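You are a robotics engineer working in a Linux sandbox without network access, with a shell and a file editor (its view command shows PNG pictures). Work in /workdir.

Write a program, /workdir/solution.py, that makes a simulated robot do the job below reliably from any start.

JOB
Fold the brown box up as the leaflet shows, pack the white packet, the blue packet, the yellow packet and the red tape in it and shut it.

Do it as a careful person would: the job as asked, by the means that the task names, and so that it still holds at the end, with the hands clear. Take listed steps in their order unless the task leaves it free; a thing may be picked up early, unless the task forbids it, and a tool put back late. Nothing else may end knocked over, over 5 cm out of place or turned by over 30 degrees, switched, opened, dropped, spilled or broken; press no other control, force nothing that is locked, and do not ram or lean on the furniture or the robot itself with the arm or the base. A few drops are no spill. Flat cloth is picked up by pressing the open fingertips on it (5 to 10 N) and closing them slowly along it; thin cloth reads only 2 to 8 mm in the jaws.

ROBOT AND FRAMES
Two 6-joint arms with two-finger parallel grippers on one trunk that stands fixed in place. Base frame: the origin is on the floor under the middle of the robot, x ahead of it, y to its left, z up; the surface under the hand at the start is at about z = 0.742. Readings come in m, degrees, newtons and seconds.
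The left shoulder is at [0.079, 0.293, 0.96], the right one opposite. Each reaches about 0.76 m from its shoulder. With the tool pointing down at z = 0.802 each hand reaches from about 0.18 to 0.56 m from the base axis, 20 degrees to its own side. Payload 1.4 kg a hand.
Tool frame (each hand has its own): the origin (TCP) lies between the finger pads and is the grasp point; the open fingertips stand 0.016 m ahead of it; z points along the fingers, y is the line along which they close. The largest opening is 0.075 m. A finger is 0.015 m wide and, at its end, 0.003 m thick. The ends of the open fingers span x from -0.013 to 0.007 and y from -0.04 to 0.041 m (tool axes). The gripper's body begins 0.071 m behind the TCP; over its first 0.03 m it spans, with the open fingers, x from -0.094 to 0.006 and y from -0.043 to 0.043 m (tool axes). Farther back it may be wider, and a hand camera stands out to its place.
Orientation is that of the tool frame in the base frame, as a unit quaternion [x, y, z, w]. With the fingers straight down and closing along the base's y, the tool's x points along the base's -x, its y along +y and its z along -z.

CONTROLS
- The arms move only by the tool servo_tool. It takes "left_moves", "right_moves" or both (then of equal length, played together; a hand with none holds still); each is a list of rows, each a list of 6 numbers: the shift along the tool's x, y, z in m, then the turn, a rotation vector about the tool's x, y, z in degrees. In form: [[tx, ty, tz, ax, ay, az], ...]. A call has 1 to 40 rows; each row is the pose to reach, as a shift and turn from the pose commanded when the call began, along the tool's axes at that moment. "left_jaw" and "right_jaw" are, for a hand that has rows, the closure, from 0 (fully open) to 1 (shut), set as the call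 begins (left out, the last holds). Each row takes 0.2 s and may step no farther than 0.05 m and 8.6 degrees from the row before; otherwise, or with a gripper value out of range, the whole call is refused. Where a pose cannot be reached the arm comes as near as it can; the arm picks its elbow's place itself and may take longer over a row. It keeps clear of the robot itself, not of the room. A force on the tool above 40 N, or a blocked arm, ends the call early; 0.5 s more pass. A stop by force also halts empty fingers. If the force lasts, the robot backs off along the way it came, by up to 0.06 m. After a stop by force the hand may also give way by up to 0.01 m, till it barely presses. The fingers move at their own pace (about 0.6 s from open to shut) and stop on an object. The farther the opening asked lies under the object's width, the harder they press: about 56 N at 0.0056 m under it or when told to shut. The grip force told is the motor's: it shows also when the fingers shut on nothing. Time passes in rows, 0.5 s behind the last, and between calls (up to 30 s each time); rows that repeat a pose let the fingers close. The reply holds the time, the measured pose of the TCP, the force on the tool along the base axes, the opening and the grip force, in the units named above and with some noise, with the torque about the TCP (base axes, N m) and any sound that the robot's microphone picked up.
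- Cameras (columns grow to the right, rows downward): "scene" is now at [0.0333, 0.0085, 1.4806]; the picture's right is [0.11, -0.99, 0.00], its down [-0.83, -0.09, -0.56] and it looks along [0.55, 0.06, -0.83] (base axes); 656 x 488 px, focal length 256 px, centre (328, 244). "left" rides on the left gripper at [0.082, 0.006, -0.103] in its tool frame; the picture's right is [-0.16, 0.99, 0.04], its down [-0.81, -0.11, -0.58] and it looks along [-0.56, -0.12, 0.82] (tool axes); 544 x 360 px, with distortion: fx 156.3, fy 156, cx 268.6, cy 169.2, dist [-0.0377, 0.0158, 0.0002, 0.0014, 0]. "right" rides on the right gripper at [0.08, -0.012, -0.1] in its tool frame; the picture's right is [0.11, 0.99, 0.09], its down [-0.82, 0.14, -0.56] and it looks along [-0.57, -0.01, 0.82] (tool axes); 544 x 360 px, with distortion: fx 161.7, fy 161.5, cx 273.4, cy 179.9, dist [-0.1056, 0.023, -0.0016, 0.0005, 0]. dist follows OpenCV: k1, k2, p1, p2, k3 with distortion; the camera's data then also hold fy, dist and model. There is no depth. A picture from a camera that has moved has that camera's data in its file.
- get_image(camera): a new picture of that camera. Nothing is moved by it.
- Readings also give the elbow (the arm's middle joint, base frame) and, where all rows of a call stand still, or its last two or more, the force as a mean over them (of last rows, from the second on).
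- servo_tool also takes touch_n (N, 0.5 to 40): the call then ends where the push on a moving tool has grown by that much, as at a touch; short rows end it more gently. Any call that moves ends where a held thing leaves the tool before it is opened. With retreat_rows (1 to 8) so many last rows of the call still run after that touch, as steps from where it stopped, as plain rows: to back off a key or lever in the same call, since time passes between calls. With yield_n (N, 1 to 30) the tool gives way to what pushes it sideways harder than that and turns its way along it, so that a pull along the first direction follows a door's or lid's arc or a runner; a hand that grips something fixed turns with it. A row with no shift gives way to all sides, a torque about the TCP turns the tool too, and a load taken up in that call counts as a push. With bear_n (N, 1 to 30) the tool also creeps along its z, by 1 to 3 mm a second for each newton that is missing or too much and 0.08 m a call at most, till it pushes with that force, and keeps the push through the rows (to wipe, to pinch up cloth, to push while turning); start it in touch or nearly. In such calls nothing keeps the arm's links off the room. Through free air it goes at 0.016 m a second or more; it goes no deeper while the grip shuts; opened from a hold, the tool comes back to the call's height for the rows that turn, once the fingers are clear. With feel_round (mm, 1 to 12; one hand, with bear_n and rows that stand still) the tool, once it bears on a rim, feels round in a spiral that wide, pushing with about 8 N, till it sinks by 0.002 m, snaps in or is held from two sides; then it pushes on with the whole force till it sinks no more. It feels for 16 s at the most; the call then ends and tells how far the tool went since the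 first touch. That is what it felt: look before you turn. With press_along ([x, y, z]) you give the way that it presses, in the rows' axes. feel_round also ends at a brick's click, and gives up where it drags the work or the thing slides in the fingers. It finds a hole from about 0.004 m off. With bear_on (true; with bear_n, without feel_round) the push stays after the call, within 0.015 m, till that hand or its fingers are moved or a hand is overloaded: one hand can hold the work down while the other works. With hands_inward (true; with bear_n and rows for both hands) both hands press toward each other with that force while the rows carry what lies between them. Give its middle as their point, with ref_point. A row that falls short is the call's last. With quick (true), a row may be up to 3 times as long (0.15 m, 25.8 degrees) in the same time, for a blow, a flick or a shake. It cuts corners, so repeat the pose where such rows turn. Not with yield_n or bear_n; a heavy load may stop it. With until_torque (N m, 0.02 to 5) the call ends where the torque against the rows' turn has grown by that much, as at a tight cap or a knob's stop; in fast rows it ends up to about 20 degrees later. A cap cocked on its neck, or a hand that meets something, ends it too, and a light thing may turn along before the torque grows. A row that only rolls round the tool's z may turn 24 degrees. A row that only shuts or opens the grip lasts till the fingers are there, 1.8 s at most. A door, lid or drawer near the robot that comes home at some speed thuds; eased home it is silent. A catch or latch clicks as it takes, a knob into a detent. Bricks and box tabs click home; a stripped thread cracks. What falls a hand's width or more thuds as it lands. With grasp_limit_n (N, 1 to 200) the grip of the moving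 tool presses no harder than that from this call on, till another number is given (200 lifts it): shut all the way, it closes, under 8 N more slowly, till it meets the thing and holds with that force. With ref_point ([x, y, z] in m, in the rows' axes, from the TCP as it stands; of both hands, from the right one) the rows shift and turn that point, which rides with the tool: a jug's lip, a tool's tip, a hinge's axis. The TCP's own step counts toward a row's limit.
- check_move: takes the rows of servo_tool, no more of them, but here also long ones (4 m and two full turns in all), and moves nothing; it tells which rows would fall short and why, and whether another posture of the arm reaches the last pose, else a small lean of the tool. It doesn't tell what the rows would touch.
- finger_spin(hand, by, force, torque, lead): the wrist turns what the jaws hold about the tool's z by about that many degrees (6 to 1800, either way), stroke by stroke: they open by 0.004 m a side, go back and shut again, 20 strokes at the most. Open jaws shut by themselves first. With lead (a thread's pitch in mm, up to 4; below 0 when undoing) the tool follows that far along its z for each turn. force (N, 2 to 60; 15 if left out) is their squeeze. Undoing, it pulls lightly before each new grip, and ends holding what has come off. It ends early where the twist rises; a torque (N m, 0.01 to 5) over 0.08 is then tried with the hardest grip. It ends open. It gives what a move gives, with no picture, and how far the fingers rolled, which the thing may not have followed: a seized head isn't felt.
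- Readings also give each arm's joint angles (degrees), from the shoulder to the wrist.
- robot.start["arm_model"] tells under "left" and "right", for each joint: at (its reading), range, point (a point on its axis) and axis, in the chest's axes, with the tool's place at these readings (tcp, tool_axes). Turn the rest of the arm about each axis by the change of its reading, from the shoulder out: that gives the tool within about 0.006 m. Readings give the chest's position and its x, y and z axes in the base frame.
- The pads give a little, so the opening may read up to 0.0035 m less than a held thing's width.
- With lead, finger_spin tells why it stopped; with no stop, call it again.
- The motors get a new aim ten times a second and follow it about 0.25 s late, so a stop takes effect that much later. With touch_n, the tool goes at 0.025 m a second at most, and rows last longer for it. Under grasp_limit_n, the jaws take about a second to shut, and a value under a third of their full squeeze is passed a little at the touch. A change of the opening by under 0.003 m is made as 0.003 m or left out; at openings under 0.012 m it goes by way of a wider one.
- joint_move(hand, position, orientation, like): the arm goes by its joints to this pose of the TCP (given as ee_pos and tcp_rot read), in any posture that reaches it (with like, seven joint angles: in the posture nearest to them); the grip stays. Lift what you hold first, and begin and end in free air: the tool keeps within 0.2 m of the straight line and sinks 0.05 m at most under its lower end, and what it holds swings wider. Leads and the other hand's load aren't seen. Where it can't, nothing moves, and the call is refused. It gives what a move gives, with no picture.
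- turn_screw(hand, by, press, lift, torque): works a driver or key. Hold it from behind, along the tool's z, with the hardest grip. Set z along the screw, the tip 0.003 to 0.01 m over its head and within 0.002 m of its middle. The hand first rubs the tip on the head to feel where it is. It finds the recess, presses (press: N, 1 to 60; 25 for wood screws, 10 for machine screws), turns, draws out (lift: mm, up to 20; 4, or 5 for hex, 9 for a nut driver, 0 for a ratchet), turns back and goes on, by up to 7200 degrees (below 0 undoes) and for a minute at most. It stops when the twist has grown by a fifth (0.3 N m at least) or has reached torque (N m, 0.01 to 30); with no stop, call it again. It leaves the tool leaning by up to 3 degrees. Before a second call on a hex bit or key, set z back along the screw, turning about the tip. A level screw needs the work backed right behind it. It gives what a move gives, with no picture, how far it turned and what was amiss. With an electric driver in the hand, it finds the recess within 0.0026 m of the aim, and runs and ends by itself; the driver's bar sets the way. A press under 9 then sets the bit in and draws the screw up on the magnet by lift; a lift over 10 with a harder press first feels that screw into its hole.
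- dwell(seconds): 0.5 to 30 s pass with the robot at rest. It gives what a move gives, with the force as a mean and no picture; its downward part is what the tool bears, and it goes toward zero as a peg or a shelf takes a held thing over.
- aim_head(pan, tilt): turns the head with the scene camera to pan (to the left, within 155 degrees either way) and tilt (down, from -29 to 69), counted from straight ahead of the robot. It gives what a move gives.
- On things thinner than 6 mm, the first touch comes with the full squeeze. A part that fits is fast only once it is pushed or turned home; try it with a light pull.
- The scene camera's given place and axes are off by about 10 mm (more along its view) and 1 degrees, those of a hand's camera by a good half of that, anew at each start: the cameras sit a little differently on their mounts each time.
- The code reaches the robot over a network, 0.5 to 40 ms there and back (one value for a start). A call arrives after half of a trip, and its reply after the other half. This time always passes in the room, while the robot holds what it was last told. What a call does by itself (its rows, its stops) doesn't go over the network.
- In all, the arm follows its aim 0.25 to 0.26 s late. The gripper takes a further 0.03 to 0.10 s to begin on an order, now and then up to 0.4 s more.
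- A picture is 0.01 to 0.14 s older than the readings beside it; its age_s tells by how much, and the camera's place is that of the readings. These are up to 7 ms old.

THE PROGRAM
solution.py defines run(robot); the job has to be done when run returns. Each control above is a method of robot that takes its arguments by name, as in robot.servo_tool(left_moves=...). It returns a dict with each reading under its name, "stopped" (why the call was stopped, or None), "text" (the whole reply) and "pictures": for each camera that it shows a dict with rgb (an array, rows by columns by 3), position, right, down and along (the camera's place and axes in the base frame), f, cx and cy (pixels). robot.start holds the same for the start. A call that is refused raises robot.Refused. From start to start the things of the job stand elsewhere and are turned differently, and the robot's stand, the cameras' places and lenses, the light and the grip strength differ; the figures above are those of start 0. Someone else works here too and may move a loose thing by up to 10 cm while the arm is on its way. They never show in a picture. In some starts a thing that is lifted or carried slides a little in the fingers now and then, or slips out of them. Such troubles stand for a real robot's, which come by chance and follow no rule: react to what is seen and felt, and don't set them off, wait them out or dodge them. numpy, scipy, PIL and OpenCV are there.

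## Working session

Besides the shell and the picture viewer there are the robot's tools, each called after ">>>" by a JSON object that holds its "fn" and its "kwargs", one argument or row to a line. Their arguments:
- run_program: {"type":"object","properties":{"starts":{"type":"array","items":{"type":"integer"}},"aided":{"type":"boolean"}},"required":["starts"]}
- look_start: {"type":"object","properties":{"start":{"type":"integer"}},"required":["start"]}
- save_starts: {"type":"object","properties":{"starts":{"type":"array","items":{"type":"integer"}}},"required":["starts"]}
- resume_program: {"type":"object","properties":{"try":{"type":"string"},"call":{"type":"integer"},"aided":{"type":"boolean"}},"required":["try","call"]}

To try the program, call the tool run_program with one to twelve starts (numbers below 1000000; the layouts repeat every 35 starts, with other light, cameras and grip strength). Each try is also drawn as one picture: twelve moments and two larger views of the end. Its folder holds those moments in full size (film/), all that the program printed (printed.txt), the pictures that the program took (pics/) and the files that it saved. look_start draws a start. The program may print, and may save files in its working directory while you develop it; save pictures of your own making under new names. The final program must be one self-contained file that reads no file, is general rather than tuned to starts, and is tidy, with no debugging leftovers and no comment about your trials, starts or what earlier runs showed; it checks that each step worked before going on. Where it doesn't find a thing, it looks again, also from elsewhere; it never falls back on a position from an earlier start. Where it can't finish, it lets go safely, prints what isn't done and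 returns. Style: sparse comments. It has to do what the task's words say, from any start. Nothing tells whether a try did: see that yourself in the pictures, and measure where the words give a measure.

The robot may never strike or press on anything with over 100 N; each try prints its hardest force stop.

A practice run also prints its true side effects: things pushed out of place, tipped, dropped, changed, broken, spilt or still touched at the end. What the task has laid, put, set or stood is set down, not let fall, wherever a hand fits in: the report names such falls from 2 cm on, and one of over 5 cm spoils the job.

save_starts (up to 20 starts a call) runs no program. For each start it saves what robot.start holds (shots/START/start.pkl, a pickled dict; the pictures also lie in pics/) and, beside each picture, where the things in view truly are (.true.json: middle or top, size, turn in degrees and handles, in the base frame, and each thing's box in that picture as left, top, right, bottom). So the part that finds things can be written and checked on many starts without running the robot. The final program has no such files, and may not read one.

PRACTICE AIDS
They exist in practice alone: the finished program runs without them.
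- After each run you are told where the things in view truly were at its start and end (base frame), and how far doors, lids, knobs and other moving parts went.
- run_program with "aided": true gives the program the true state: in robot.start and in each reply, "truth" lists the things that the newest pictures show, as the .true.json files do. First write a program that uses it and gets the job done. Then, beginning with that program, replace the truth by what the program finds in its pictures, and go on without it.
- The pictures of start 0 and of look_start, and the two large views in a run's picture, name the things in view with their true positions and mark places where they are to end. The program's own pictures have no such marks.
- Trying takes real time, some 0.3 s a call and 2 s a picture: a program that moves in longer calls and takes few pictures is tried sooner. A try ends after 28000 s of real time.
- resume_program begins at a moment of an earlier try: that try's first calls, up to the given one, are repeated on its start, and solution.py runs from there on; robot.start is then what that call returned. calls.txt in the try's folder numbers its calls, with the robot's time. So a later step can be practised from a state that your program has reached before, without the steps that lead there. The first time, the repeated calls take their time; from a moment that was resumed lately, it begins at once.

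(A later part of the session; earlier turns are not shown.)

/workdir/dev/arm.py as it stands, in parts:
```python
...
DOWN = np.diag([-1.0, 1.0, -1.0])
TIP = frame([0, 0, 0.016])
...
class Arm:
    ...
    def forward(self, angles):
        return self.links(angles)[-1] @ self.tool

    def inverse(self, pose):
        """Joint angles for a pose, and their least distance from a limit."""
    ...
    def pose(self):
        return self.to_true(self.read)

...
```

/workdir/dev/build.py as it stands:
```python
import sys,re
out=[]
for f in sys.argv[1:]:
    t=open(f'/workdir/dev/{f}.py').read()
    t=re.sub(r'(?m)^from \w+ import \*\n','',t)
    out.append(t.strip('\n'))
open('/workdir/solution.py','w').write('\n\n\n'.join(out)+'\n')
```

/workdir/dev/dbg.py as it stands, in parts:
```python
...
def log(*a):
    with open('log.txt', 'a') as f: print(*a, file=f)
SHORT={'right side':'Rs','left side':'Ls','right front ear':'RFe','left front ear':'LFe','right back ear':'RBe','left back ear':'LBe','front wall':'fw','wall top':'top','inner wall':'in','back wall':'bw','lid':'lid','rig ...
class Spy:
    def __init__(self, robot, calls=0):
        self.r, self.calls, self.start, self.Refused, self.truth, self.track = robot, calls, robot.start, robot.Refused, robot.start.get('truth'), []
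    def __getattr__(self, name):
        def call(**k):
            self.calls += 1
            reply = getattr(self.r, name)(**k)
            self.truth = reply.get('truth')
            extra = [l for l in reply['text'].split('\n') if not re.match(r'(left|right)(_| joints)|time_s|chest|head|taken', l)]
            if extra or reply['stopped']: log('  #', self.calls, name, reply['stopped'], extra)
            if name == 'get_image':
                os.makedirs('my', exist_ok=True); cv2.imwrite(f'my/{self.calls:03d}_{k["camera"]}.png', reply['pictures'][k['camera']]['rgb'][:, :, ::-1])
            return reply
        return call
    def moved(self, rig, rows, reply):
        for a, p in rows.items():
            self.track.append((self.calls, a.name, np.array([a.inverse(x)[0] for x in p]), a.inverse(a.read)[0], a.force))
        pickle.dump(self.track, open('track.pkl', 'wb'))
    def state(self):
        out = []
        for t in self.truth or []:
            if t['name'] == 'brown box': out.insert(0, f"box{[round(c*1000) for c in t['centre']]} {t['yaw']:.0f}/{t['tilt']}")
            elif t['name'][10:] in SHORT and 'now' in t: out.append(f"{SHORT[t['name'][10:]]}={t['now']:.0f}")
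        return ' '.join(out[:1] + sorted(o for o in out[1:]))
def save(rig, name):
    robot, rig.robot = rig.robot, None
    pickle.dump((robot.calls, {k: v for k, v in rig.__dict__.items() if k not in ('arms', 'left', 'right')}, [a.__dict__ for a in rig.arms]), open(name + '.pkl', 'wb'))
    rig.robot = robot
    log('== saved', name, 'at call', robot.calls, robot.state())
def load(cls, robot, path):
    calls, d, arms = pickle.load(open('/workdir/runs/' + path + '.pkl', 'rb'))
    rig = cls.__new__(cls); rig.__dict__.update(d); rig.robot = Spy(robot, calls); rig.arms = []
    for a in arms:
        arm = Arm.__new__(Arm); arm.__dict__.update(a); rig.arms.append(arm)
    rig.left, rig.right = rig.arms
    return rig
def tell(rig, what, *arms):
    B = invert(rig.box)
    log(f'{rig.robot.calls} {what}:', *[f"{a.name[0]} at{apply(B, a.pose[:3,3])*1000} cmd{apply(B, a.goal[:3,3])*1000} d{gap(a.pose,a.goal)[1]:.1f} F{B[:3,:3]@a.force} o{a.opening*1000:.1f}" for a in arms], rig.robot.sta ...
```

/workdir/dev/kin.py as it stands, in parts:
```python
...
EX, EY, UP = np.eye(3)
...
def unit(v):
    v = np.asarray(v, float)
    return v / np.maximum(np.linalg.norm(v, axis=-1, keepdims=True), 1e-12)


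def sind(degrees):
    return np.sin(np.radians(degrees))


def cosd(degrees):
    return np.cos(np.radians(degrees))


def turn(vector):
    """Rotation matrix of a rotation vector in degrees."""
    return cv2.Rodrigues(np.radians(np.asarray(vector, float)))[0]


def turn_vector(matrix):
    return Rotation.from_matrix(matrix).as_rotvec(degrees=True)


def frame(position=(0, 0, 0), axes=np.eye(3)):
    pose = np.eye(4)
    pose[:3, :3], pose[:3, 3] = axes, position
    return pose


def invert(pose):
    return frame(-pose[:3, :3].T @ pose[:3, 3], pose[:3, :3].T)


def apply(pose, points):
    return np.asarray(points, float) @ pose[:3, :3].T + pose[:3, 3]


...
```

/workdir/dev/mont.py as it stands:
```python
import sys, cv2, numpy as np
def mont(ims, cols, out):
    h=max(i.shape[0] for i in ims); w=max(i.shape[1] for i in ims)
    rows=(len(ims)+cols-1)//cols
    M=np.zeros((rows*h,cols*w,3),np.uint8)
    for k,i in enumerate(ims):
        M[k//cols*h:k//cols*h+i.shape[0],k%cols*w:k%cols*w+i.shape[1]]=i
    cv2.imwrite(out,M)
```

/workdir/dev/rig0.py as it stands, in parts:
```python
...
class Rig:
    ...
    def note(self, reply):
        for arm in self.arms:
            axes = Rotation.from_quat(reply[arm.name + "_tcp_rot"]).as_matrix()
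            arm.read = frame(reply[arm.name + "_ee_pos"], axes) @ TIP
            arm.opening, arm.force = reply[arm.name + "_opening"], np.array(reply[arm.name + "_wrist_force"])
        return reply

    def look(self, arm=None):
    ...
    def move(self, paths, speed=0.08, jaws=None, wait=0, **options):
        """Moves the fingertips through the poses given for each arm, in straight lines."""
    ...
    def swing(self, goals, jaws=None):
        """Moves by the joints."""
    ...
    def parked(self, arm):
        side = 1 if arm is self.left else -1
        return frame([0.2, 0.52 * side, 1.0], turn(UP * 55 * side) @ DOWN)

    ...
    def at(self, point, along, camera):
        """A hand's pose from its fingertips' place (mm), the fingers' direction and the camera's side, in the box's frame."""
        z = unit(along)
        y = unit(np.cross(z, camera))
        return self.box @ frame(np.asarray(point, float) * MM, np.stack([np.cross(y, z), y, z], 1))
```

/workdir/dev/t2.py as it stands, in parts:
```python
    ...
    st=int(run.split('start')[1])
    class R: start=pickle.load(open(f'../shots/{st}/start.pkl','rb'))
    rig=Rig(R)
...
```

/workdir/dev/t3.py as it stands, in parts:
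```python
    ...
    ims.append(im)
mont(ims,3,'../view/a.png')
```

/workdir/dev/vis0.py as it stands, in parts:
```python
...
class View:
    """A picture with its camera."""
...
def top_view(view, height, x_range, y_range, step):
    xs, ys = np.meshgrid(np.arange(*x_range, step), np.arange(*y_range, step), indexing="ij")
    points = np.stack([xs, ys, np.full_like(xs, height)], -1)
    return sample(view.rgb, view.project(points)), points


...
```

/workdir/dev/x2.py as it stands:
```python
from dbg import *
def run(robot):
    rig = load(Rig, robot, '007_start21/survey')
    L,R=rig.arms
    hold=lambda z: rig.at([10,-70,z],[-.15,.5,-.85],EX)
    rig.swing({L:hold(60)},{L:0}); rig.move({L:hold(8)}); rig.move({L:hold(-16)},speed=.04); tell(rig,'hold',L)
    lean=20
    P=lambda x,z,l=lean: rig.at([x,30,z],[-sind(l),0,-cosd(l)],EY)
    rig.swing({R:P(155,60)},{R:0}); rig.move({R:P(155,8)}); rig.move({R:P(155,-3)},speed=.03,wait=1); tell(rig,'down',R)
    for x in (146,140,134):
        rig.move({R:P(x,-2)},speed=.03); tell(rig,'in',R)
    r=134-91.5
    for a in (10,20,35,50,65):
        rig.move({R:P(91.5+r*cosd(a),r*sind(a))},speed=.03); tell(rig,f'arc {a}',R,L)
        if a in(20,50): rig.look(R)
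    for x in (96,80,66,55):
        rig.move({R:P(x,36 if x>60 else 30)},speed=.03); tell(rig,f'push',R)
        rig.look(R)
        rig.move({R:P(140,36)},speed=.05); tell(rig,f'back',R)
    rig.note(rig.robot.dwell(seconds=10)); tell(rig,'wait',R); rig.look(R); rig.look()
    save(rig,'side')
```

>>> {"fn": "resume_program", "kwargs": {
  "try": "007_start21",
  "call": 34,
  "aided": true
}}

```text
start 21: the program ran to its end; ended at 100 s after 31 calls; force stops 0; side effects: kit box is still touched; picture: runs/008_start21/film.png
truly, at the start (base frame, m): brown box middle [0.386, -0.063, 0.75], turned 173.0 degrees; white packet middle [0.472, 0.172, 0.759], turned 78.0 degrees; brown box inside top [0.386, -0.065, 0.751], turned 173.0 degrees; blue packet middle [0.594, 0.135, 0.759], turned 65.0 degrees; yellow packet middle [0.4, 0.222, 0.758], turned -19.0 degrees; red tape middle [0.324, 0.18, 0.758], turned 21.0 degrees; brown box right side middle [0.27, -0.05, 0.75], turned to 0.0 degrees (shut 90.0, open 0.0); brown box right back ear middle [0.256, -0.171, 0.75], turned to 0.0 degrees (shut 90.0, open 0.0); brown box inner wall middle [0.407, 0.115, 0.75], turned to 0.0 degrees (shut 90.0, open 0.0); brown box wall top middle [0.404, 0.087, 0.75], turned to -0.0 degrees (shut 90.0, open 0.0); brown box right front ear middle [0.284, 0.072, 0.75], turned to -0.0 degrees (shut 90.0, open 0.0); brown box back wall middle [0.373, -0.185, 0.75], turned to -0.0 degrees (shut 90.0, open 0.0); brown box front wall middle [0.4, 0.058, 0.75], turned to -0.0 degrees (shut 90.0, open 0.0); small buffing wheel middle [0.301, 0.381, 0.755], turned -74.0 degrees; knurled nut middle [0.372, 0.382, 0.756], turned 108.0 degrees; large buffing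 wheel middle [0.226, 0.389, 0.755], turned -97.0 degrees
truly, at the end (base frame, m): brown box middle [0.388, -0.068, 0.75], turned 173.0 degrees; white packet middle [0.472, 0.172, 0.759], turned 78.0 degrees; brown box inside top [0.388, -0.069, 0.751], turned 173.0 degrees; blue packet middle [0.594, 0.135, 0.759], turned 65.0 degrees; yellow packet middle [0.4, 0.222, 0.758], turned -19.0 degrees; red tape middle [0.324, 0.18, 0.758], turned 21.0 degrees; brown box front wall middle [0.403, 0.054, 0.75], turned to 0.0 degrees (shut 90.0, open 0.0); brown box right side middle [0.272, -0.054, 0.75], turned to 0.0 degrees (shut 90.0, open 0.0); brown box wall top middle [0.406, 0.082, 0.75], turned to -0.0 degrees (shut 90.0, open 0.0); brown box inner wall middle [0.409, 0.111, 0.75], turned to -0.0 degrees (shut 90.0, open 0.0); brown box right back ear middle [0.258, -0.175, 0.75], turned to 0.0 degrees (shut 90.0, open 0.0); brown box right front ear middle [0.286, 0.068, 0.75], turned to 0.0 degrees (shut 90.0, open 0.0); brown box left front ear middle [0.519, 0.04, 0.75], turned to 0.0 degrees (shut 90.0, open 0.0); brown box left side middle [0.504, -0.082, 0.75], turned to 0.0 degrees (shut 90.0, open 0.0); brown box back wall middle [0.374, -0.189, 0.75], turned to -0.0 degrees (shut 90.0, open 0.0); brown box right lid wing middle [0.253, -0.296, 0.75], turned to 0.0 degrees (shut 90.0, open 0.0)
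truly, parts that move: brown box right side turns from 90 (shut) to 0 (open) degrees: 0 at the start, 0 to 0 on the way, 0 at the end; brown box right back ear turns from 90 (shut) to 0 (open) degrees: 0 at the start, 0 to 0 on the way, 0 at the end; brown box inner wall turns from 90 (shut) to 0 (open) degrees: 0 at the start, 0 to 0 on the way, -0 at the end; brown box wall top turns from 90 (shut) to 0 (open) degrees: -0 at the start, -0 to -0 on the way, -0 at the end; brown box right front ear turns from 90 (shut) to 0 (open) degrees: -0 at the start, -0 to -0 on the way, 0 at the end; brown box back wall turns from 90 (shut) to 0 (open) degrees: -0 at the start, -0 to -0 on the way, -0 at the end; brown box front wall turns from 90 (shut) to 0 (open) degrees: -0 at the start, -0 to -0 on the way, 0 at the end; brown box right lid wing turns from 90 (shut) to 0 (open) degrees: 0 at the start, 0 to 0 on the way, 0 at the end
```

```bash
cd /workdir; cat runs/008*/log.txt
```

```text
37 hold: l at[  6.6 -65.7   2.2] cmd[ 10.  -70.  -16.1] d1.8 F[ 3.4 -3.4  9.5] o0.0 box[388, -67, 750] 173/0 LBe=0 LFe=0 Ls=0 RBe=0 RFe=0 Rs=0 bw=0 fw=0 in=-0 top=-0
  # 38 servo_tool None ["right hand out of reach, approached as far as the arm can: row 18 (row 18: the arm would meet the robot's body; short by 0.035 m and 8.0 degrees)"]
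  # 39 servo_tool None ["right hand out of reach, approached as far as the arm can: row 3 (row 3: the arm would meet the robot's body; short by 0.012 m and 1.0 degrees)"]
  # 40 servo_tool None ["right hand out of reach, approached as far as the arm can: row 1 (row 1: the arm would meet the robot's body; short by 0.005 m and 1.0 degrees)"]
40 down: r at[138.9  36.7  43.7] cmd[138.9  36.7  43.7] d0.0 F[-0.2  1.2  0.5] o0.0 box[388, -68, 750] 173/0 LFe=0 Ls=0 RBe=0 RFe=0 Rs=0 Rw=0 bw=-0 fw=0 in=-0 top=-0
  # 41 servo_tool None ["right hand out of reach, approached as far as the arm can: row 1 (row 1: the arm would meet the robot's body; short by 0.006 m and 1.0 degrees)"]
41 in: r at[138.9  36.7  43.7] cmd[138.9  36.7  43.7] d0.0 F[ 0.4 -0.5  0.8] o0.0 box[388, -68, 750] 173/0 LFe=0 Ls=0 RBe=0 RFe=0 Rs=0 Rw=0 bw=-0 fw=0 in=-0 top=-0
  # 42 servo_tool None ["right hand out of reach, approached as far as the arm can: row 1 (row 1: the arm would meet the robot's body; short by 0.006 m and 1.0 degrees)"]
42 in: r at[138.9  36.7  43.7] cmd[138.9  36.7  43.7] d0.0 F[0.1 0.6 1. ] o0.0 box[388, -68, 750] 173/0 LFe=0 Ls=0 RBe=0 RFe=0 Rs=0 Rw=0 bw=-0 fw=0 in=-0 top=-0
  # 43 servo_tool None ["right hand out of reach, approached as far as the arm can: row 1 (row 1: the arm would meet the robot's body; short by 0.006 m and 1.0 degrees)"]
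43 in: r at[138.9  36.7  43.7] cmd[138.9  36.7  43.7] d0.0 F[-0.1  0.3  0.1] o0.0 box[388, -68, 750] 173/0 LFe=0 Ls=0 RBe=0 RFe=0 Rs=0 Rw=0 bw=-0 fw=0 in=-0 top=-0
  # 44 servo_tool None ["right hand out of reach, approached as far as the arm can: row 1 (row 1: the arm would meet the robot's body; short by 0.005 m and 1.0 degrees)"]
44 arc 10: r at[138.9  36.7  43.7] cmd[138.9  36.7  43.7] d0.0 F[1.1 0.  0.5] o0.0 l at[  6.3 -65.2   2.5] cmd[ 10.  -70.  -16.1] d1.9 F[ 1.8 -0.6  4.8] o0.0 box[388, -68, 750] 173/0 LFe=0 Ls=0 RBe=0 RFe=0 Rs=0 Rw=0 bw=-0 fw=0 in=-0 top=-0
  # 45 servo_tool None ["right hand out of reach, approached as far as the arm can: row 1 (row 1: the arm would meet the robot's body; short by 0.005 m and 1.0 degrees)"]
45 arc 20: r at[138.9  36.7  43.7] cmd[138.9  36.7  43.7] d0.0 F[-1.2  0.3  0.2] o0.0 l at[  6.3 -65.2   2.5] cmd[ 10.  -70.  -16.1] d1.9 F[ 1.6 -1.5  5.4] o0.0 box[388, -68, 750] 173/0 LFe=0 Ls=0 RBe=0 RFe=0 Rs=0 Rw=0 bw=-0 fw=0 in=-0 top=-0
47 arc 35: r at[127.4  29.7  24.7] cmd[126.2  30.   24.4] d0.7 F[-1.1 -1.7 -0.4] o0.0 l at[  6.5 -65.1   2.6] cmd[ 10.  -70.  -16.1] d1.9 F[ 2.5 -1.4  6.1] o0.0 box[388, -68, 750] 173/0 LFe=0 Ls=0 RBe=0 RFe=0 Rs=0 Rw=0 bw=-0 fw=0 in=-0 top=-0
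48 arc 50: r at[119.5  33.4  28.4] cmd[118.7  30.   32.5] d1.1 F[ 0.9  0.3 -0.3] o0.0 l at[  6.5 -65.1   2.6] cmd[ 10.  -70.  -16.1] d1.9 F[ 2.4 -2.   5.5] o0.0 box[388, -68, 750] 173/0 LFe=0 Ls=0 RBe=0 RFe=0 Rs=0 Rw=0 bw=-0 fw=0 in=-0 top=-0
50 arc 65: r at[110.5  32.5  34.7] cmd[109.4  30.   38.5] d0.9 F[ 0.3  0.3 -0.8] o0.0 l at[  6.5 -65.1   2.6] cmd[ 10.  -70.  -16.1] d1.9 F[ 1.7 -2.1  5.4] o0.0 box[388, -68, 750] 173/0 LFe=0 Ls=0 RBe=0 RFe=0 Rs=0 Rw=0 bw=-0 fw=0 in=-0 top=-0
51 push: r at[96.6 31.1 35.9] cmd[95.9 30.  36. ] d0.8 F[ 0.9 -0.2  0.8] o0.0 box[388, -68, 750] 173/0 LFe=0 Ls=0 RBe=0 RFe=0 Rs=0 Rw=0 bw=-0 fw=0 in=-0 top=-0
  # 53 servo_tool None ["right hand out of reach, approached as far as the arm can: row 5 (row 5: the arm would meet the robot's body; short by 0.006 m and 0.0 degrees)"]
53 back: r at[133.9  30.9  33.1] cmd[133.9  30.9  33.1] d0.0 F[ 0.2 -0.4  0. ] o0.0 box[388, -68, 750] 173/0 LFe=0 Ls=0 RBe=0 RFe=0 Rs=0 Rw=0 bw=-0 fw=0 in=-0 top=-0
54 push: r at[82.3 30.3 37.1] cmd[79.9 30.  36. ] d0.3 F[0.  1.4 0.5] o0.0 box[388, -68, 750] 173/0 LFe=0 Ls=0 RBe=0 RFe=0 Rs=0 Rw=0 bw=-0 fw=0 in=-0 top=-0
  # 56 servo_tool None ["right hand out of reach, approached as far as the arm can: row 7 (row 7: the arm would meet the robot's body; short by 0.006 m and 0.0 degrees)"]
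56 back: r at[135.2  28.4  35.8] cmd[135.2  28.4  35.8] d0.0 F[-1.  -0.4  0.4] o0.0 box[388, -68, 750] 173/0 LFe=0 Ls=0 RBe=0 RFe=0 Rs=0 Rw=0 bw=-0 fw=0 in=-0 top=-0
57 push: r at[66.4 31.8 38.9] cmd[65.9 30.  36. ] d0.3 F[0.4 0.5 0.9] o0.0 box[388, -68, 750] 173/0 LBe=0 LFe=0 Ls=0 RBe=0 RFe=0 Rs=0 bw=-0 fw=0 in=-0 top=-0
  # 59 servo_tool None ["right hand out of reach, approached as far as the arm can: row 8 (row 8: the arm would meet the robot's body; short by 0.005 m and 0.0 degrees)"]
59 back: r at[134.8  31.5  35.6] cmd[134.8  31.5  35.6] d0.0 F[-0.3 -0.3 -0.4] o0.0 box[388, -68, 750] 173/0 LFe=0 Ls=0 RBe=0 RFe=0 Rs=0 Rw=0 bw=-0 fw=0 in=-0 top=-0
60 push: r at[56.5 31.2 33.1] cmd[54.9 30.  30. ] d0.5 F[1.2 2.1 0.2] o0.0 box[388, -68, 750] 173/0 LBe=0 LFe=0 Ls=0 RBe=0 RFe=0 Rs=0 bw=-0 fw=0 in=-0 top=-0
  # 62 servo_tool None ["right hand out of reach, approached as far as the arm can: row 9 (row 9: the arm would meet the robot's body; short by 0.005 m and 0.0 degrees)"]
62 back: r at[135.4  29.5  35.7] cmd[135.4  29.5  35.7] d0.0 F[-0.3  0.2 -1.3] o0.0 box[388, -68, 750] 173/0 LFe=0 Ls=0 RBe=0 RFe=0 Rs=0 Rw=0 bw=-0 fw=0 in=-0 top=-0
63 wait: r at[135.3  29.4  35.7] cmd[135.4  29.5  35.7] d0.0 F[ 0.3 -0.4 -0.2] o0.0 box[388, -68, 750] 173/0 LFe=0 Ls=0 RBe=0 RFe=0 Rs=0 Rw=0 bw=-0 fw=0 in=-0 top=-0
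== saved side at call 65 box[388, -68, 750] 173/0 LFe=0 Ls=0 RBe=0 RFe=0 Rs=0 Rw=0 bw=-0 fw=0 in=-0 top=-0
```

```bash
cd /workdir/dev; cat > t5.py <<'E'
from dbg import *
from mont import mont
ims=[]
for st in range(35):
    s=pickle.load(open(f'../shots/{st}/start.pkl','rb')); v=View(s['pictures']['scene'])
    if st==0:
        for px in ((145,346),(109,448),(533,389)):
            d=v.pose[:3,:3]@np.r_[(px-v.centre)/v.focal,1]; print((v.pose[:3,3]+d*(.893-v.pose[2,3])/d[2])*1000)
    im,_=top_view(v,.742,(0.1,0.95),(-.75,.5),.004); im=im[::-1,::-1,::-1].astype(np.uint8).copy()
    for x in np.arange(.2,.91,.1):
        for y in np.arange(-.7,.5,.1): cv2.circle(im,(int((.5-y)/.004),int((.95-x)/.004)),1,(0,0,255) if abs(y)<.01 or abs(x-.4)<.01 else (255,255,0),-1)
    cv2.putText(im,str(st),(2,16),0,.6,(0,255,255),2); ims.append(im)
mont(ims,6,'../view/a.png')
E
python3 t5.py
```

```text
[113.9 417.  893. ]
[-58.8 394.3 893. ]
[ 119.  -395.9  893. ]
```

View /workdir/view/a.png

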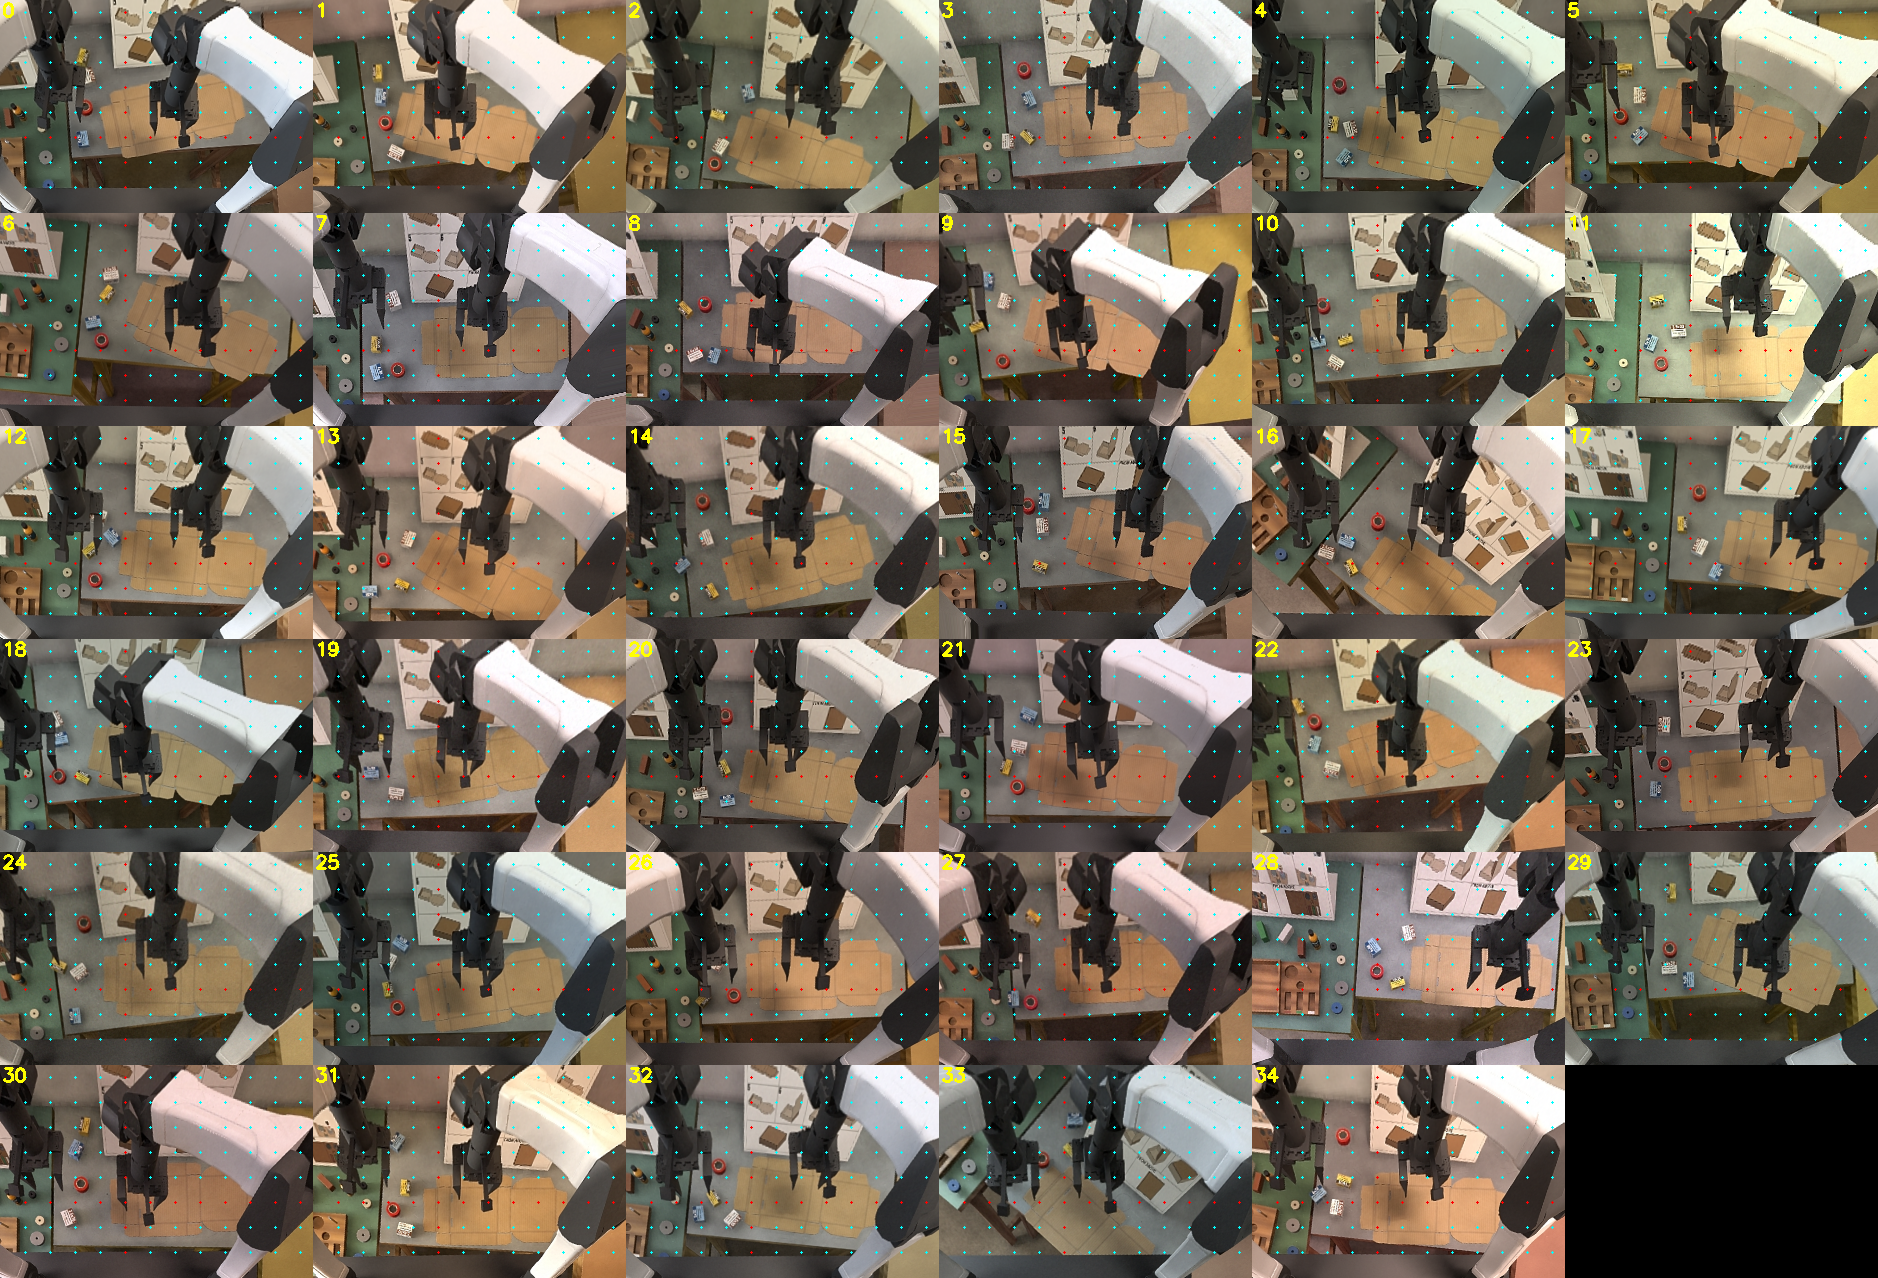

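```bash
cd /workdir/dev
python3 - <<'E'
s=open('dbg.py').read()
a=s.index('def tell(')
s=s[:a]+'''LAST=set()
def tell(rig, what, *arms):
    global LAST
    B = invert(rig.box); f=lambda v:','.join(f'{x:.0f}' for x in v); g=lambda v:','.join(f'{x:.1f}' for x in v)
    now=[w for w in rig.robot.state().replace('=-0','=0').split()]
    new=[w for w in now if w not in LAST and not (w.endswith('=0') and not any(l.startswith(w[:-1]) for l in LAST))]
    LAST={l for l in LAST if '=' in l and not any(l.split('=')[0]==w.split('=')[0] for w in now)}|set(now)
    log(f'{rig.robot.calls} {what}:', *[f"{a.name[0]} {g(apply(B, a.pose[:3,3])*1000)} e{f(B[:3,:3]@(a.pose-a.goal)[:3,3]*1000)} F{f(B[:3,:3]@a.force)}"+(f" o{a.opening*1000:.1f}" if a.opening>.0005 else '') for a in arms], '|', *new)
'''
s=s.replace('''f"box{[round(c*1000) for c in t['centre']]} {t['yaw']:.0f}/{t['tilt']}"''','''"box%.0f,%.0f,%.0f/%.0f/%.0f"%(*np.array(t['centre'])*1000,t['yaw'],t['tilt'])''')
s=s.replace("        pickle.dump(self.track, open('track.pkl', 'wb'))","        pickle.dump(self.track, open('track.pkl', 'wb'))\n        if STRICT and 'out of reach' in reply['text']: raise SystemExit")
s=s.replace("class Spy:","STRICT=True\nclass Spy:")
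open('dbg.py','w').write(s)
E
sed -i 's/lean=20/lean=12/; s/P(155/P(152/g' x2.py
python3 build.py kin arm vis0 rig0 dbg x2
```

```text
(no output)
```

>>> {"fn": "resume_program", "kwargs": {
  "try": "007_start21",
  "call": 34,
  "aided": true
}}

```text
start 21: the program ran to its end; ended at 62 s after 4 calls; force stops 0; side effects: kit box is still touched; picture: runs/009_start21/film.png
truly, at the start (base frame, m): brown box middle [0.386, -0.063, 0.75], turned 173.0 degrees; white packet middle [0.472, 0.172, 0.759], turned 78.0 degrees; brown box inside top [0.386, -0.065, 0.751], turned 173.0 degrees; blue packet middle [0.594, 0.135, 0.759], turned 65.0 degrees; yellow packet middle [0.4, 0.222, 0.758], turned -19.0 degrees; red tape middle [0.324, 0.18, 0.758], turned 21.0 degrees; brown box right side middle [0.27, -0.05, 0.75], turned to 0.0 degrees (shut 90.0, open 0.0); brown box right back ear middle [0.256, -0.171, 0.75], turned to 0.0 degrees (shut 90.0, open 0.0); brown box inner wall middle [0.407, 0.115, 0.75], turned to 0.0 degrees (shut 90.0, open 0.0); brown box wall top middle [0.404, 0.087, 0.75], turned to -0.0 degrees (shut 90.0, open 0.0); brown box right front ear middle [0.284, 0.072, 0.75], turned to -0.0 degrees (shut 90.0, open 0.0); brown box back wall middle [0.373, -0.185, 0.75], turned to -0.0 degrees (shut 90.0, open 0.0); brown box front wall middle [0.4, 0.058, 0.75], turned to -0.0 degrees (shut 90.0, open 0.0); small buffing wheel middle [0.301, 0.381, 0.755], turned -74.0 degrees; knurled nut middle [0.372, 0.382, 0.756], turned 108.0 degrees; large buffing wheel middle [0.226, 0.389, 0.755], turned -97.0 degrees
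truly, at the end (base frame, m): brown box middle [0.388, -0.067, 0.75], turned 173.0 degrees; white packet middle [0.472, 0.172, 0.759], turned 78.0 degrees; brown box inside top [0.388, -0.069, 0.751], turned 173.0 degrees; blue packet middle [0.594, 0.135, 0.759], turned 65.0 degrees; yellow packet middle [0.4, 0.222, 0.758], turned -19.0 degrees; red tape middle [0.324, 0.18, 0.758], turned 21.0 degrees; brown box front wall middle [0.402, 0.054, 0.75], turned to 0.0 degrees (shut 90.0, open 0.0); brown box wall top middle [0.406, 0.083, 0.75], turned to -0.0 degrees (shut 90.0, open 0.0); brown box right side middle [0.272, -0.053, 0.75], turned to 0.0 degrees (shut 90.0, open 0.0); brown box inner wall middle [0.409, 0.111, 0.75], turned to -0.0 degrees (shut 90.0, open 0.0); brown box right front ear middle [0.286, 0.068, 0.75], turned to 0.0 degrees (shut 90.0, open 0.0); brown box right back ear middle [0.257, -0.174, 0.75], turned to 0.0 degrees (shut 90.0, open 0.0); brown box left front ear middle [0.519, 0.041, 0.75], turned to 0.0 degrees (shut 90.0, open 0.0); brown box left side middle [0.504, -0.081, 0.75], turned to 0.0 degrees (shut 90.0, open 0.0); brown box back wall middle [0.373, -0.189, 0.75], turned to -0.0 degrees (shut 90.0, open 0.0); brown box right lid wing middle [0.253, -0.295, 0.75], turned to 0.0 degrees (shut 90.0, open 0.0)
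truly, parts that move: brown box right side turns from 90 (shut) to 0 (open) degrees: 0 at the start, 0 to 0 on the way, 0 at the end; brown box right back ear turns from 90 (shut) to 0 (open) degrees: 0 at the start, 0 to 0 on the way, 0 at the end; brown box inner wall turns from 90 (shut) to 0 (open) degrees: 0 at the start, 0 to 0 on the way, -0 at the end; brown box wall top turns from 90 (shut) to 0 (open) degrees: -0 at the start, -0 to -0 on the way, -0 at the end; brown box right front ear turns from 90 (shut) to 0 (open) degrees: -0 at the start, -0 to -0 on the way, 0 at the end; brown box back wall turns from 90 (shut) to 0 (open) degrees: -0 at the start, -0 to -0 on the way, -0 at the end; brown box front wall turns from 90 (shut) to 0 (open) degrees: -0 at the start, -0 to -0 on the way, 0 at the end; brown box lid flap turns from 90 (shut) to 0 (open) degrees: 0 at the start, 0 to 0 on the way, 0 at the end
```

```bash
cd /workdir; cat runs/009*/log.txt
```

```text
37 hold: l 6.6,-66.0,2.3 e-3,4,18 F2,-2,8 | box388,-67,750/173/0
  # 38 servo_tool None ["right hand out of reach, approached as far as the arm can: row 18 (row 18: the arm would meet the robot's body; short by 0.02 m and 4.0 degrees)"]
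```

```bash
cd /workdir/dev; cat > x2.py <<'E'
from dbg import *
def run(robot):
    rig = load(Rig, robot, '007_start21/survey')
    L,R=rig.arms
    hold=lambda z: rig.at([10,-70,z],[-.15,.5,-.85],EX)
    rig.swing({L:hold(60)},{L:0}); rig.move({L:hold(8)}); rig.move({L:hold(-16)},speed=.04); tell(rig,'hold',L)
    rig.box=rig.box@frame([-.05,0.02,0]); rig.move({L:hold(-16)},speed=.04,wait=1); tell(rig,'drag',L)
    t=[t for t in rig.robot.truth if t['name']=='brown box'][0]
    rig.box=frame(np.array(t['centre'])+[-.0012,.0019,.0023],turn(UP*(t['yaw']+.2)))
    lean=12
    P=lambda x,z,l=lean: rig.at([x,30,z],[-sind(l),0,-cosd(l)],EY)
    rig.swing({R:P(152,60)},{R:0}); rig.move({R:P(152,8)}); save(rig,'pre'); rig.move({R:P(152,-3)},speed=.03,wait=1); tell(rig,'down',R)
    for x in (146,140,134):
        rig.move({R:P(x,-2)},speed=.03); tell(rig,'in',R)
    r=134-91.5
    for a in (10,20,35,50,65):
        rig.move({R:P(91.5+r*cosd(a),r*sind(a))},speed=.03); tell(rig,f'arc {a}',R,L)
        if a in(20,50): rig.look(R)
    for x in (96,80,66,55):
        rig.move({R:P(x,36 if x>60 else 30)},speed=.03); tell(rig,f'push',R)
        rig.look(R)
        rig.move({R:P(140,36)},speed=.05); tell(rig,f'back',R)
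    rig.note(rig.robot.dwell(seconds=10)); tell(rig,'wait',R); rig.look(R); rig.look()
    save(rig,'side')
    rig.swing({R:frame([.4,-.25,.9],DOWN)})
    rng=np.random.default_rng(0); out=[]
    def check(poses):
        steps = [TIP @ invert(R.aim) @ pose @ invert(TIP) for pose in poses]
        r=robot.check_move(right_moves=[[*map(float, s[:3, 3]), *map(float, turn_vector(s[:3, :3]))] for s in steps])
        out.append((poses,r['text'],L.aim))
    for mode in (0,1):
        n=0
        if mode: rig.move({L:hold(80)}); rig.swing({L:rig.parked(L)})
        while n<40:
            A=turn(UP*45)@turn(EY*rng.uniform(-60,10))@turn(EX*rng.uniform(-40,40))@turn(UP*rng.uniform(-110,110))@DOWN
            if mode:
                p=np.array([.38,rng.uniform(-.12,.1),rng.uniform(.76,.86)]); d=-EX*.006
            else:
                d=unit([rng.uniform(-.7,.7),1,0])*.006; p=L.aim[:3,3]+[rng.uniform(-.06,.06),0,rng.uniform(0,.06)]-d*36
            poses=[frame(p+d*k,A) for k in range(40)]
            poses=poses[:np.argmin([R.inverse(p)[1]>1 for p in poses]+[False])]
            if len(poses)<25: continue
            check(poses); n+=1
    pickle.dump(out,open('checks.pkl','wb'))
E
python3 build.py kin arm vis0 rig0 dbg x2
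```

```text
(no output)
```

>>> {"fn": "resume_program", "kwargs": {
  "try": "007_start21",
  "call": 34,
  "aided": true
}}

```text
start 21: the program ran to its end; ended at 115 s after 115 calls; force stops 0; side effects: none; picture: runs/010_start21/film.png
truly, at the start (base frame, m): brown box middle [0.386, -0.063, 0.75], turned 173.0 degrees; white packet middle [0.472, 0.172, 0.759], turned 78.0 degrees; brown box inside top [0.386, -0.065, 0.751], turned 173.0 degrees; blue packet middle [0.594, 0.135, 0.759], turned 65.0 degrees; yellow packet middle [0.4, 0.222, 0.758], turned -19.0 degrees; red tape middle [0.324, 0.18, 0.758], turned 21.0 degrees; brown box right side middle [0.27, -0.05, 0.75], turned to 0.0 degrees (shut 90.0, open 0.0); brown box right back ear middle [0.256, -0.171, 0.75], turned to 0.0 degrees (shut 90.0, open 0.0); brown box inner wall middle [0.407, 0.115, 0.75], turned to 0.0 degrees (shut 90.0, open 0.0); brown box wall top middle [0.404, 0.087, 0.75], turned to -0.0 degrees (shut 90.0, open 0.0); brown box right front ear middle [0.284, 0.072, 0.75], turned to -0.0 degrees (shut 90.0, open 0.0); brown box back wall middle [0.373, -0.185, 0.75], turned to -0.0 degrees (shut 90.0, open 0.0); brown box front wall middle [0.4, 0.058, 0.75], turned to -0.0 degrees (shut 90.0, open 0.0); small buffing wheel middle [0.301, 0.381, 0.755], turned -74.0 degrees; knurled nut middle [0.372, 0.382, 0.756], turned 108.0 degrees; large buffing wheel middle [0.226, 0.389, 0.755], turned -97.0 degrees
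truly, at the end (base frame, m): brown box middle [0.415, -0.093, 0.75], turned 170.0 degrees; white packet middle [0.472, 0.172, 0.759], turned 78.0 degrees; brown box inside top [0.414, -0.095, 0.751], turned 170.0 degrees; blue packet middle [0.594, 0.135, 0.759], turned 65.0 degrees; yellow packet middle [0.4, 0.222, 0.758], turned -19.0 degrees; red tape middle [0.324, 0.18, 0.758], turned 21.0 degrees; brown box back wall middle [0.394, -0.214, 0.75], turned to -0.0 degrees (shut 90.0, open 0.0); brown box lid middle [0.374, -0.329, 0.75], turned to 0.0 degrees (shut 90.0, open 0.0); brown box left back ear middle [0.509, -0.233, 0.75], turned to 0.0 degrees (shut 90.0, open 0.0); brown box left lid wing middle [0.479, -0.351, 0.75], turned to 0.0 degrees (shut 90.0, open 0.0); brown box right back ear middle [0.279, -0.193, 0.75], turned to 0.0 degrees (shut 90.0, open 0.0); brown box right lid wing middle [0.268, -0.314, 0.75], turned to 0.0 degrees (shut 90.0, open 0.0); brown box left side middle [0.53, -0.113, 0.75], turned to 0.0 degrees (shut 90.0, open 0.0); brown box lid flap middle [0.355, -0.44, 0.75], turned to 0.0 degrees (shut 90.0, open 0.0); brown box right side middle [0.299, -0.073, 0.75], turned to 0.0 degrees (shut 90.0, open 0.0); polishing case middle [0.211, 0.621, 0.785], turned -91.0 degrees
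truly, parts that move: brown box right side turns from 90 (shut) to 0 (open) degrees: 0 at the start, 0 to 0 on the way, 0 at the end; brown box right back ear turns from 90 (shut) to 0 (open) degrees: 0 at the start, 0 to 0 on the way, 0 at the end; brown box inner wall turns from 90 (shut) to 0 (open) degrees: 0 at the start, 0 to 0 on the way, -0 at the end; brown box wall top turns from 90 (shut) to 0 (open) degrees: -0 at the start, -0 to -0 on the way, -0 at the end; brown box right front ear turns from 90 (shut) to 0 (open) degrees: -0 at the start, -0 to -0 on the way, 0 at the end; brown box back wall turns from 90 (shut) to 0 (open) degrees: -0 at the start, -0 to -0 on the way, -0 at the end; brown box front wall turns from 90 (shut) to 0 (open) degrees: -0 at the start, -0 to -0 on the way, 0 at the end; brown box lid flap turns from 90 (shut) to 0 (open) degrees: 0 at the start, 0 to 0 on the way, 0 at the end
```

```bash
cd /workdir; cat runs/010*/log.txt; python3 -c "
import pickle
o=pickle.load(open('runs/010_start21/checks.pkl','rb'))
for i in (0,1,2,3,41,42,43): print(len(o[i][0]),o[i][1][:300])"
```

```text
37 hold: l 6.7,-65.9,2.4 e-3,4,19 F1,-2,8 | box388,-67,750/173/0
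38 drag: l 20.0,-64.2,1.9 e10,6,18 F4,-2,4 | box413,-92,750/170/0
== saved pre at call 40 box413,-92,750/170/0 LFe=0 Ls=0 RBe=0 RFe=0 Rs=0 Rw=0 bw=-0 fw=0 in=-0 top=-0
41 down: r 151.9,29.1,0.2 e-0,-1,3 F1,-0,4 |
42 in: r 148.9,30.1,0.3 e3,0,2 F2,0,2 |
43 in: r 148.4,30.9,-0.0 e9,1,2 F5,-0,5 |
44 in: r 147.5,31.0,-0.0 e14,1,2 F3,0,4 |
45 arc 10: r 139.7,32.6,3.1 e6,3,-4 F0,-0,-2 l 1.6,-69.3,1.8 e7,7,18 F3,-1,5 | box415,-93,750/170/0
46 arc 20: r 135.4,30.8,11.1 e4,1,-3 F-0,-1,-1 l 1.5,-69.3,1.8 e7,7,18 F3,-2,4 |
48 arc 35: r 129.4,30.2,21.0 e3,0,-3 F-0,-1,-1 l 1.5,-69.3,1.8 e7,7,18 F4,-1,5 |
49 arc 50: r 120.7,31.1,29.8 e2,1,-3 F-0,-0,-1 l 1.5,-69.3,1.8 e7,7,18 F5,-1,4 |
51 arc 65: r 110.5,30.9,36.6 e1,1,-2 F-0,-1,-1 l 1.5,-69.3,1.8 e7,7,18 F4,-2,5 |
52 push: r 97.4,32.0,36.2 e2,2,0 F0,1,-0 |
54 back: r 140.2,30.8,35.1 e0,1,-1 F-0,-1,-0 |
55 push: r 81.2,31.5,36.8 e1,1,1 F1,2,1 |
57 back: r 139.1,28.9,35.2 e-1,-1,-1 F-0,-1,-1 |
58 push: r 66.8,30.8,36.4 e1,1,0 F1,0,0 |
60 back: r 139.4,30.3,34.7 e-1,0,-1 F-1,-0,-1 |
61 push: r 55.5,30.2,29.9 e1,0,-0 F1,1,-0 |
63 back: r 138.4,30.4,34.7 e-1,0,-1 F1,2,1 |
64 wait: r 139.0,29.9,34.8 e-1,-0,-1 F0,-1,-0 |
== saved side at call 66 box415,-93,750/170/0 LFe=0 Ls=0 RBe=0 RFe=0 Rs=0 Rw=0 bw=-0 fw=0 in=-0 top=-0
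40 right hand would fall short: row 40 (row 40: the arm would meet the other arm; short by 0.005 m and 0.0 degrees; no clear posture reaches the last pose from here; it does with the tool turned by [12.0, 8.0, 5.0] degrees about the base axes)
40 every row is in reach
37 right hand would fall short: row 7, 8, 9, 10, 11, 12, 13, 14, 15, 16, 17, 18, 19, 20, 21, 22, 23, 24, 25, 26, 27, 28, 29, 30, 31, 32, 33, 34, 35, 36, 37 (row 7: the arm would meet the other arm; short by 0.004 m and 0.0 degrees; no clear posture reaches the last pose from here)
40 every row is in reach
40 right hand would fall short: row 37, 38, 39, 40 (row 37: the arm would meet the robot's body; short by 0.005 m and 0.0 degrees; no clear posture reaches the last pose from here)
40 right hand would fall short: row 26, 27, 28, 29, 30, 31, 32, 33, 34, 35, 36, 37, 38, 39, 40 (row 26: the arm would meet the robot's body; short by 0.006 m and 0.0 degrees; no clear posture reaches the last pose from here)
40 right hand would fall short: row 20, 21, 25, 29, 30, 35, 36, 37, 38, 39, 40 (row 20: the arm would meet the robot's body; short by 0.004 m and 0.0 degrees; no clear posture reaches the last pose from here)
```

```bash
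cd /workdir/dev; cat > t4.py <<'E'
from dbg import *
np.set_printoptions(precision=2)
class R: start=pickle.load(open('../shots/21/start.pkl','rb'))
rig=Rig(R)
A=[];Y=[]
for run in ('007','010'):
  T=pickle.load(open(f'../runs/{run}_start21/track.pkl','rb'))
  for n,h,Q,q,F in T:
    arm=getattr(rig,h)
    if (run,n)==('007',105): continue
    J=np.array([np.r_[(arm.forward(q+e*.01)-arm.forward(q))[:3,3]/np.radians(.01),turn_vector(arm.forward(q+e*.01)[:3,:3]@arm.forward(q)[:3,:3].T)/.01] for e in np.eye(6)])
    A.append((np.linalg.inv(J)*np.radians(q-Q[-1]))[:3]); Y.append(F)
    if run=='010' and h=='right' and n>45 or run=='007' and n<34 and h=='right': print(n,'move',(Q[-1]-Q[0]).round(0),'err',q-Q[-1])
k=np.linalg.lstsq(np.vstack(A),np.concatenate(Y),rcond=None)[0]; print(k,(np.vstack(A)@k-np.concatenate(Y)).std())
E
python3 t4.py
```

```text
20 move [ 42.  27. -14.  -8. -29. -62.] err [-0.3  -0.03 -0.02  0.14  0.24  0.13]
22 move [-14. -31.  63. -63. -17.  16.] err [ 0.22  0.66 -0.38  0.81  0.07 -0.58]
24 move [ 21.  -5. -16.  31.  12.  10.] err [-0.36  0.4   0.13 -0.02 -0.08 -0.27]
26 move [  2. -17.  29. -41.  10.  19.] err [-0.26  0.24 -0.1   0.19 -0.42 -0.21]
28 move [ 21.  24. -36.  42.  22.  44.] err [-0.15 -0.32  0.4  -0.31 -0.1  -0.13]
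30 move [ 17.  36. -49.  35.  24.  51.] err [-0.14 -0.42  0.29 -0.29 -0.17 -0.39]
32 move [ 17. -17.  45. -50.  13.   9.] err [-0.2   0.56 -0.28  0.23 -0.18 -0.12]
46 move [-0. -1. -0.  1. -0. -0.] err [ 0.02  0.35  0.33 -0.27 -1.07  0.04]
48 move [-0. -1. -1.  1. -0. -0.] err [-0.04  0.36  0.28 -0.38 -0.98  0.05]
49 move [-1. -0. -1.  1. -0. -1.] err [ 0.06  0.46  0.11 -0.04 -0.31  0.13]
51 move [-1. -0. -1.  1. -0. -1.] err [-0.08  0.31  0.06 -0.01 -0.33 -0.02]
52 move [-1.  1. -1. -0. -0. -1.] err [ 0.07 -0.42  0.56 -0.07  0.04  0.11]
54 move [ 6. -3.  4.  0.  1.  6.] err [-0.02  0.17  0.05  0.01 -0.08 -0.18]
55 move [-9.  4. -6.  0. -1. -9.] err [-0.05 -0.63  0.67 -0.24 -0.18  0.  ]
57 move [ 9. -4.  5. -0.  1.  9.] err [-0.12  0.33 -0.24 -0.13 -0.14 -0.3 ]
58 move [-11.   6.  -8.   0.  -1. -11.] err [ 0.02 -0.39  0.47 -0.27 -0.01  0.24]
60 move [11. -5.  7. -0.  1. 11.] err [-0.19  0.46 -0.26  0.12 -0.13 -0.17]
61 move [-13.   7.  -9.  -0.  -1. -13.] err [ 0.2  -0.09  0.23 -0.22  0.34  0.48]
63 move [12. -7.  8.  1.  1. 12.] err [-0.29  0.47 -0.23  0.    0.01 -0.2 ]
67 move [-47.   4. -33.  33. -10.  27.] err [-0.01 -0.06  0.11 -0.24  0.11 -0.37]
[  5.74  38.28 -23.53  27.03  24.22  22.77] 1.6384941057572513
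```

```bash
cd /workdir/dev; cat > x2.py <<'E'
from dbg import *
def run(robot):
    rig = load(Rig, robot, '010_start21/pre')
    L,R=rig.arms
    lean=12
    P=lambda x,z,l=lean,y=30: rig.at([x,y,z],[-sind(l),0,-cosd(l)],EY)
    out=[]
    for x,y,z in ((152,30,-25),(172,30,-25),(132,30,-25),(152,50,-25),(152,10,-25),(152,30,-25),(152,30,-10)):
        r=rig.move({R:P(x,z,y=y)},speed=.05,wait=4)
        out.append((R.inverse(R.aim)[0],R.inverse(R.read)[0],r['right_wrist_force'],r['right_ft_torque'])); tell(rig,'stiff',R)
    r=rig.note(rig.robot.dwell(seconds=5)); tell(rig,'wait',R)
    out.append((R.inverse(R.aim)[0],R.inverse(R.read)[0],r['right_wrist_force'],r['right_ft_torque']))
    pickle.dump(out,open('stiff.pkl','wb'))
    rig.move({R:P(149,10)}); rig.move({R:P(149,-1)},speed=.03,wait=1); tell(rig,'down',R)
    for x in (140,130,120):
        rig.move({R:P(x,0)},speed=.03); tell(rig,'in',R)
    for a in (10,20,35,50,65):
        rig.move({R:P(91.5+3+51*cosd(a)-22*cosd(a),51*sind(a)-16*sind(a))},speed=.03); tell(rig,f'arc {a}',R)
        if a in(20,50): rig.look(R)
    for x in (96,80,66,55):
        rig.move({R:P(x,36 if x>60 else 30)},speed=.03); tell(rig,f'push',R)
        rig.look(R)
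        rig.move({R:P(140,36)},speed=.05); tell(rig,f'back',R)
    rig.note(rig.robot.dwell(seconds=10)); tell(rig,'wait',R); rig.look(R); rig.look()
    save(rig,'side')
E
python3 build.py kin arm vis0 rig0 dbg x2
cat > t4.py <<'E'
from dbg import *
import sys
np.set_printoptions(precision=2)
class R: start=pickle.load(open('../shots/21/start.pkl','rb'))
rig=Rig(R); arm=rig.right
for c,q,F,M in pickle.load(open(sys.argv[1],'rb')):
    fk=lambda q:arm.forward(q)@invert(TIP)
    J=np.array([np.r_[(fk(q+e*.01)-fk(q))[:3,3]/np.radians(.01),turn_vector(fk(q+e*.01)[:3,:3]@fk(q)[:3,:3].T)/.01] for e in np.eye(6)])
    print(q-c,J@np.r_[F,M],(J@np.r_[F,M]/np.radians(q-c)).round(0))
E
```

```text
(no output)
```

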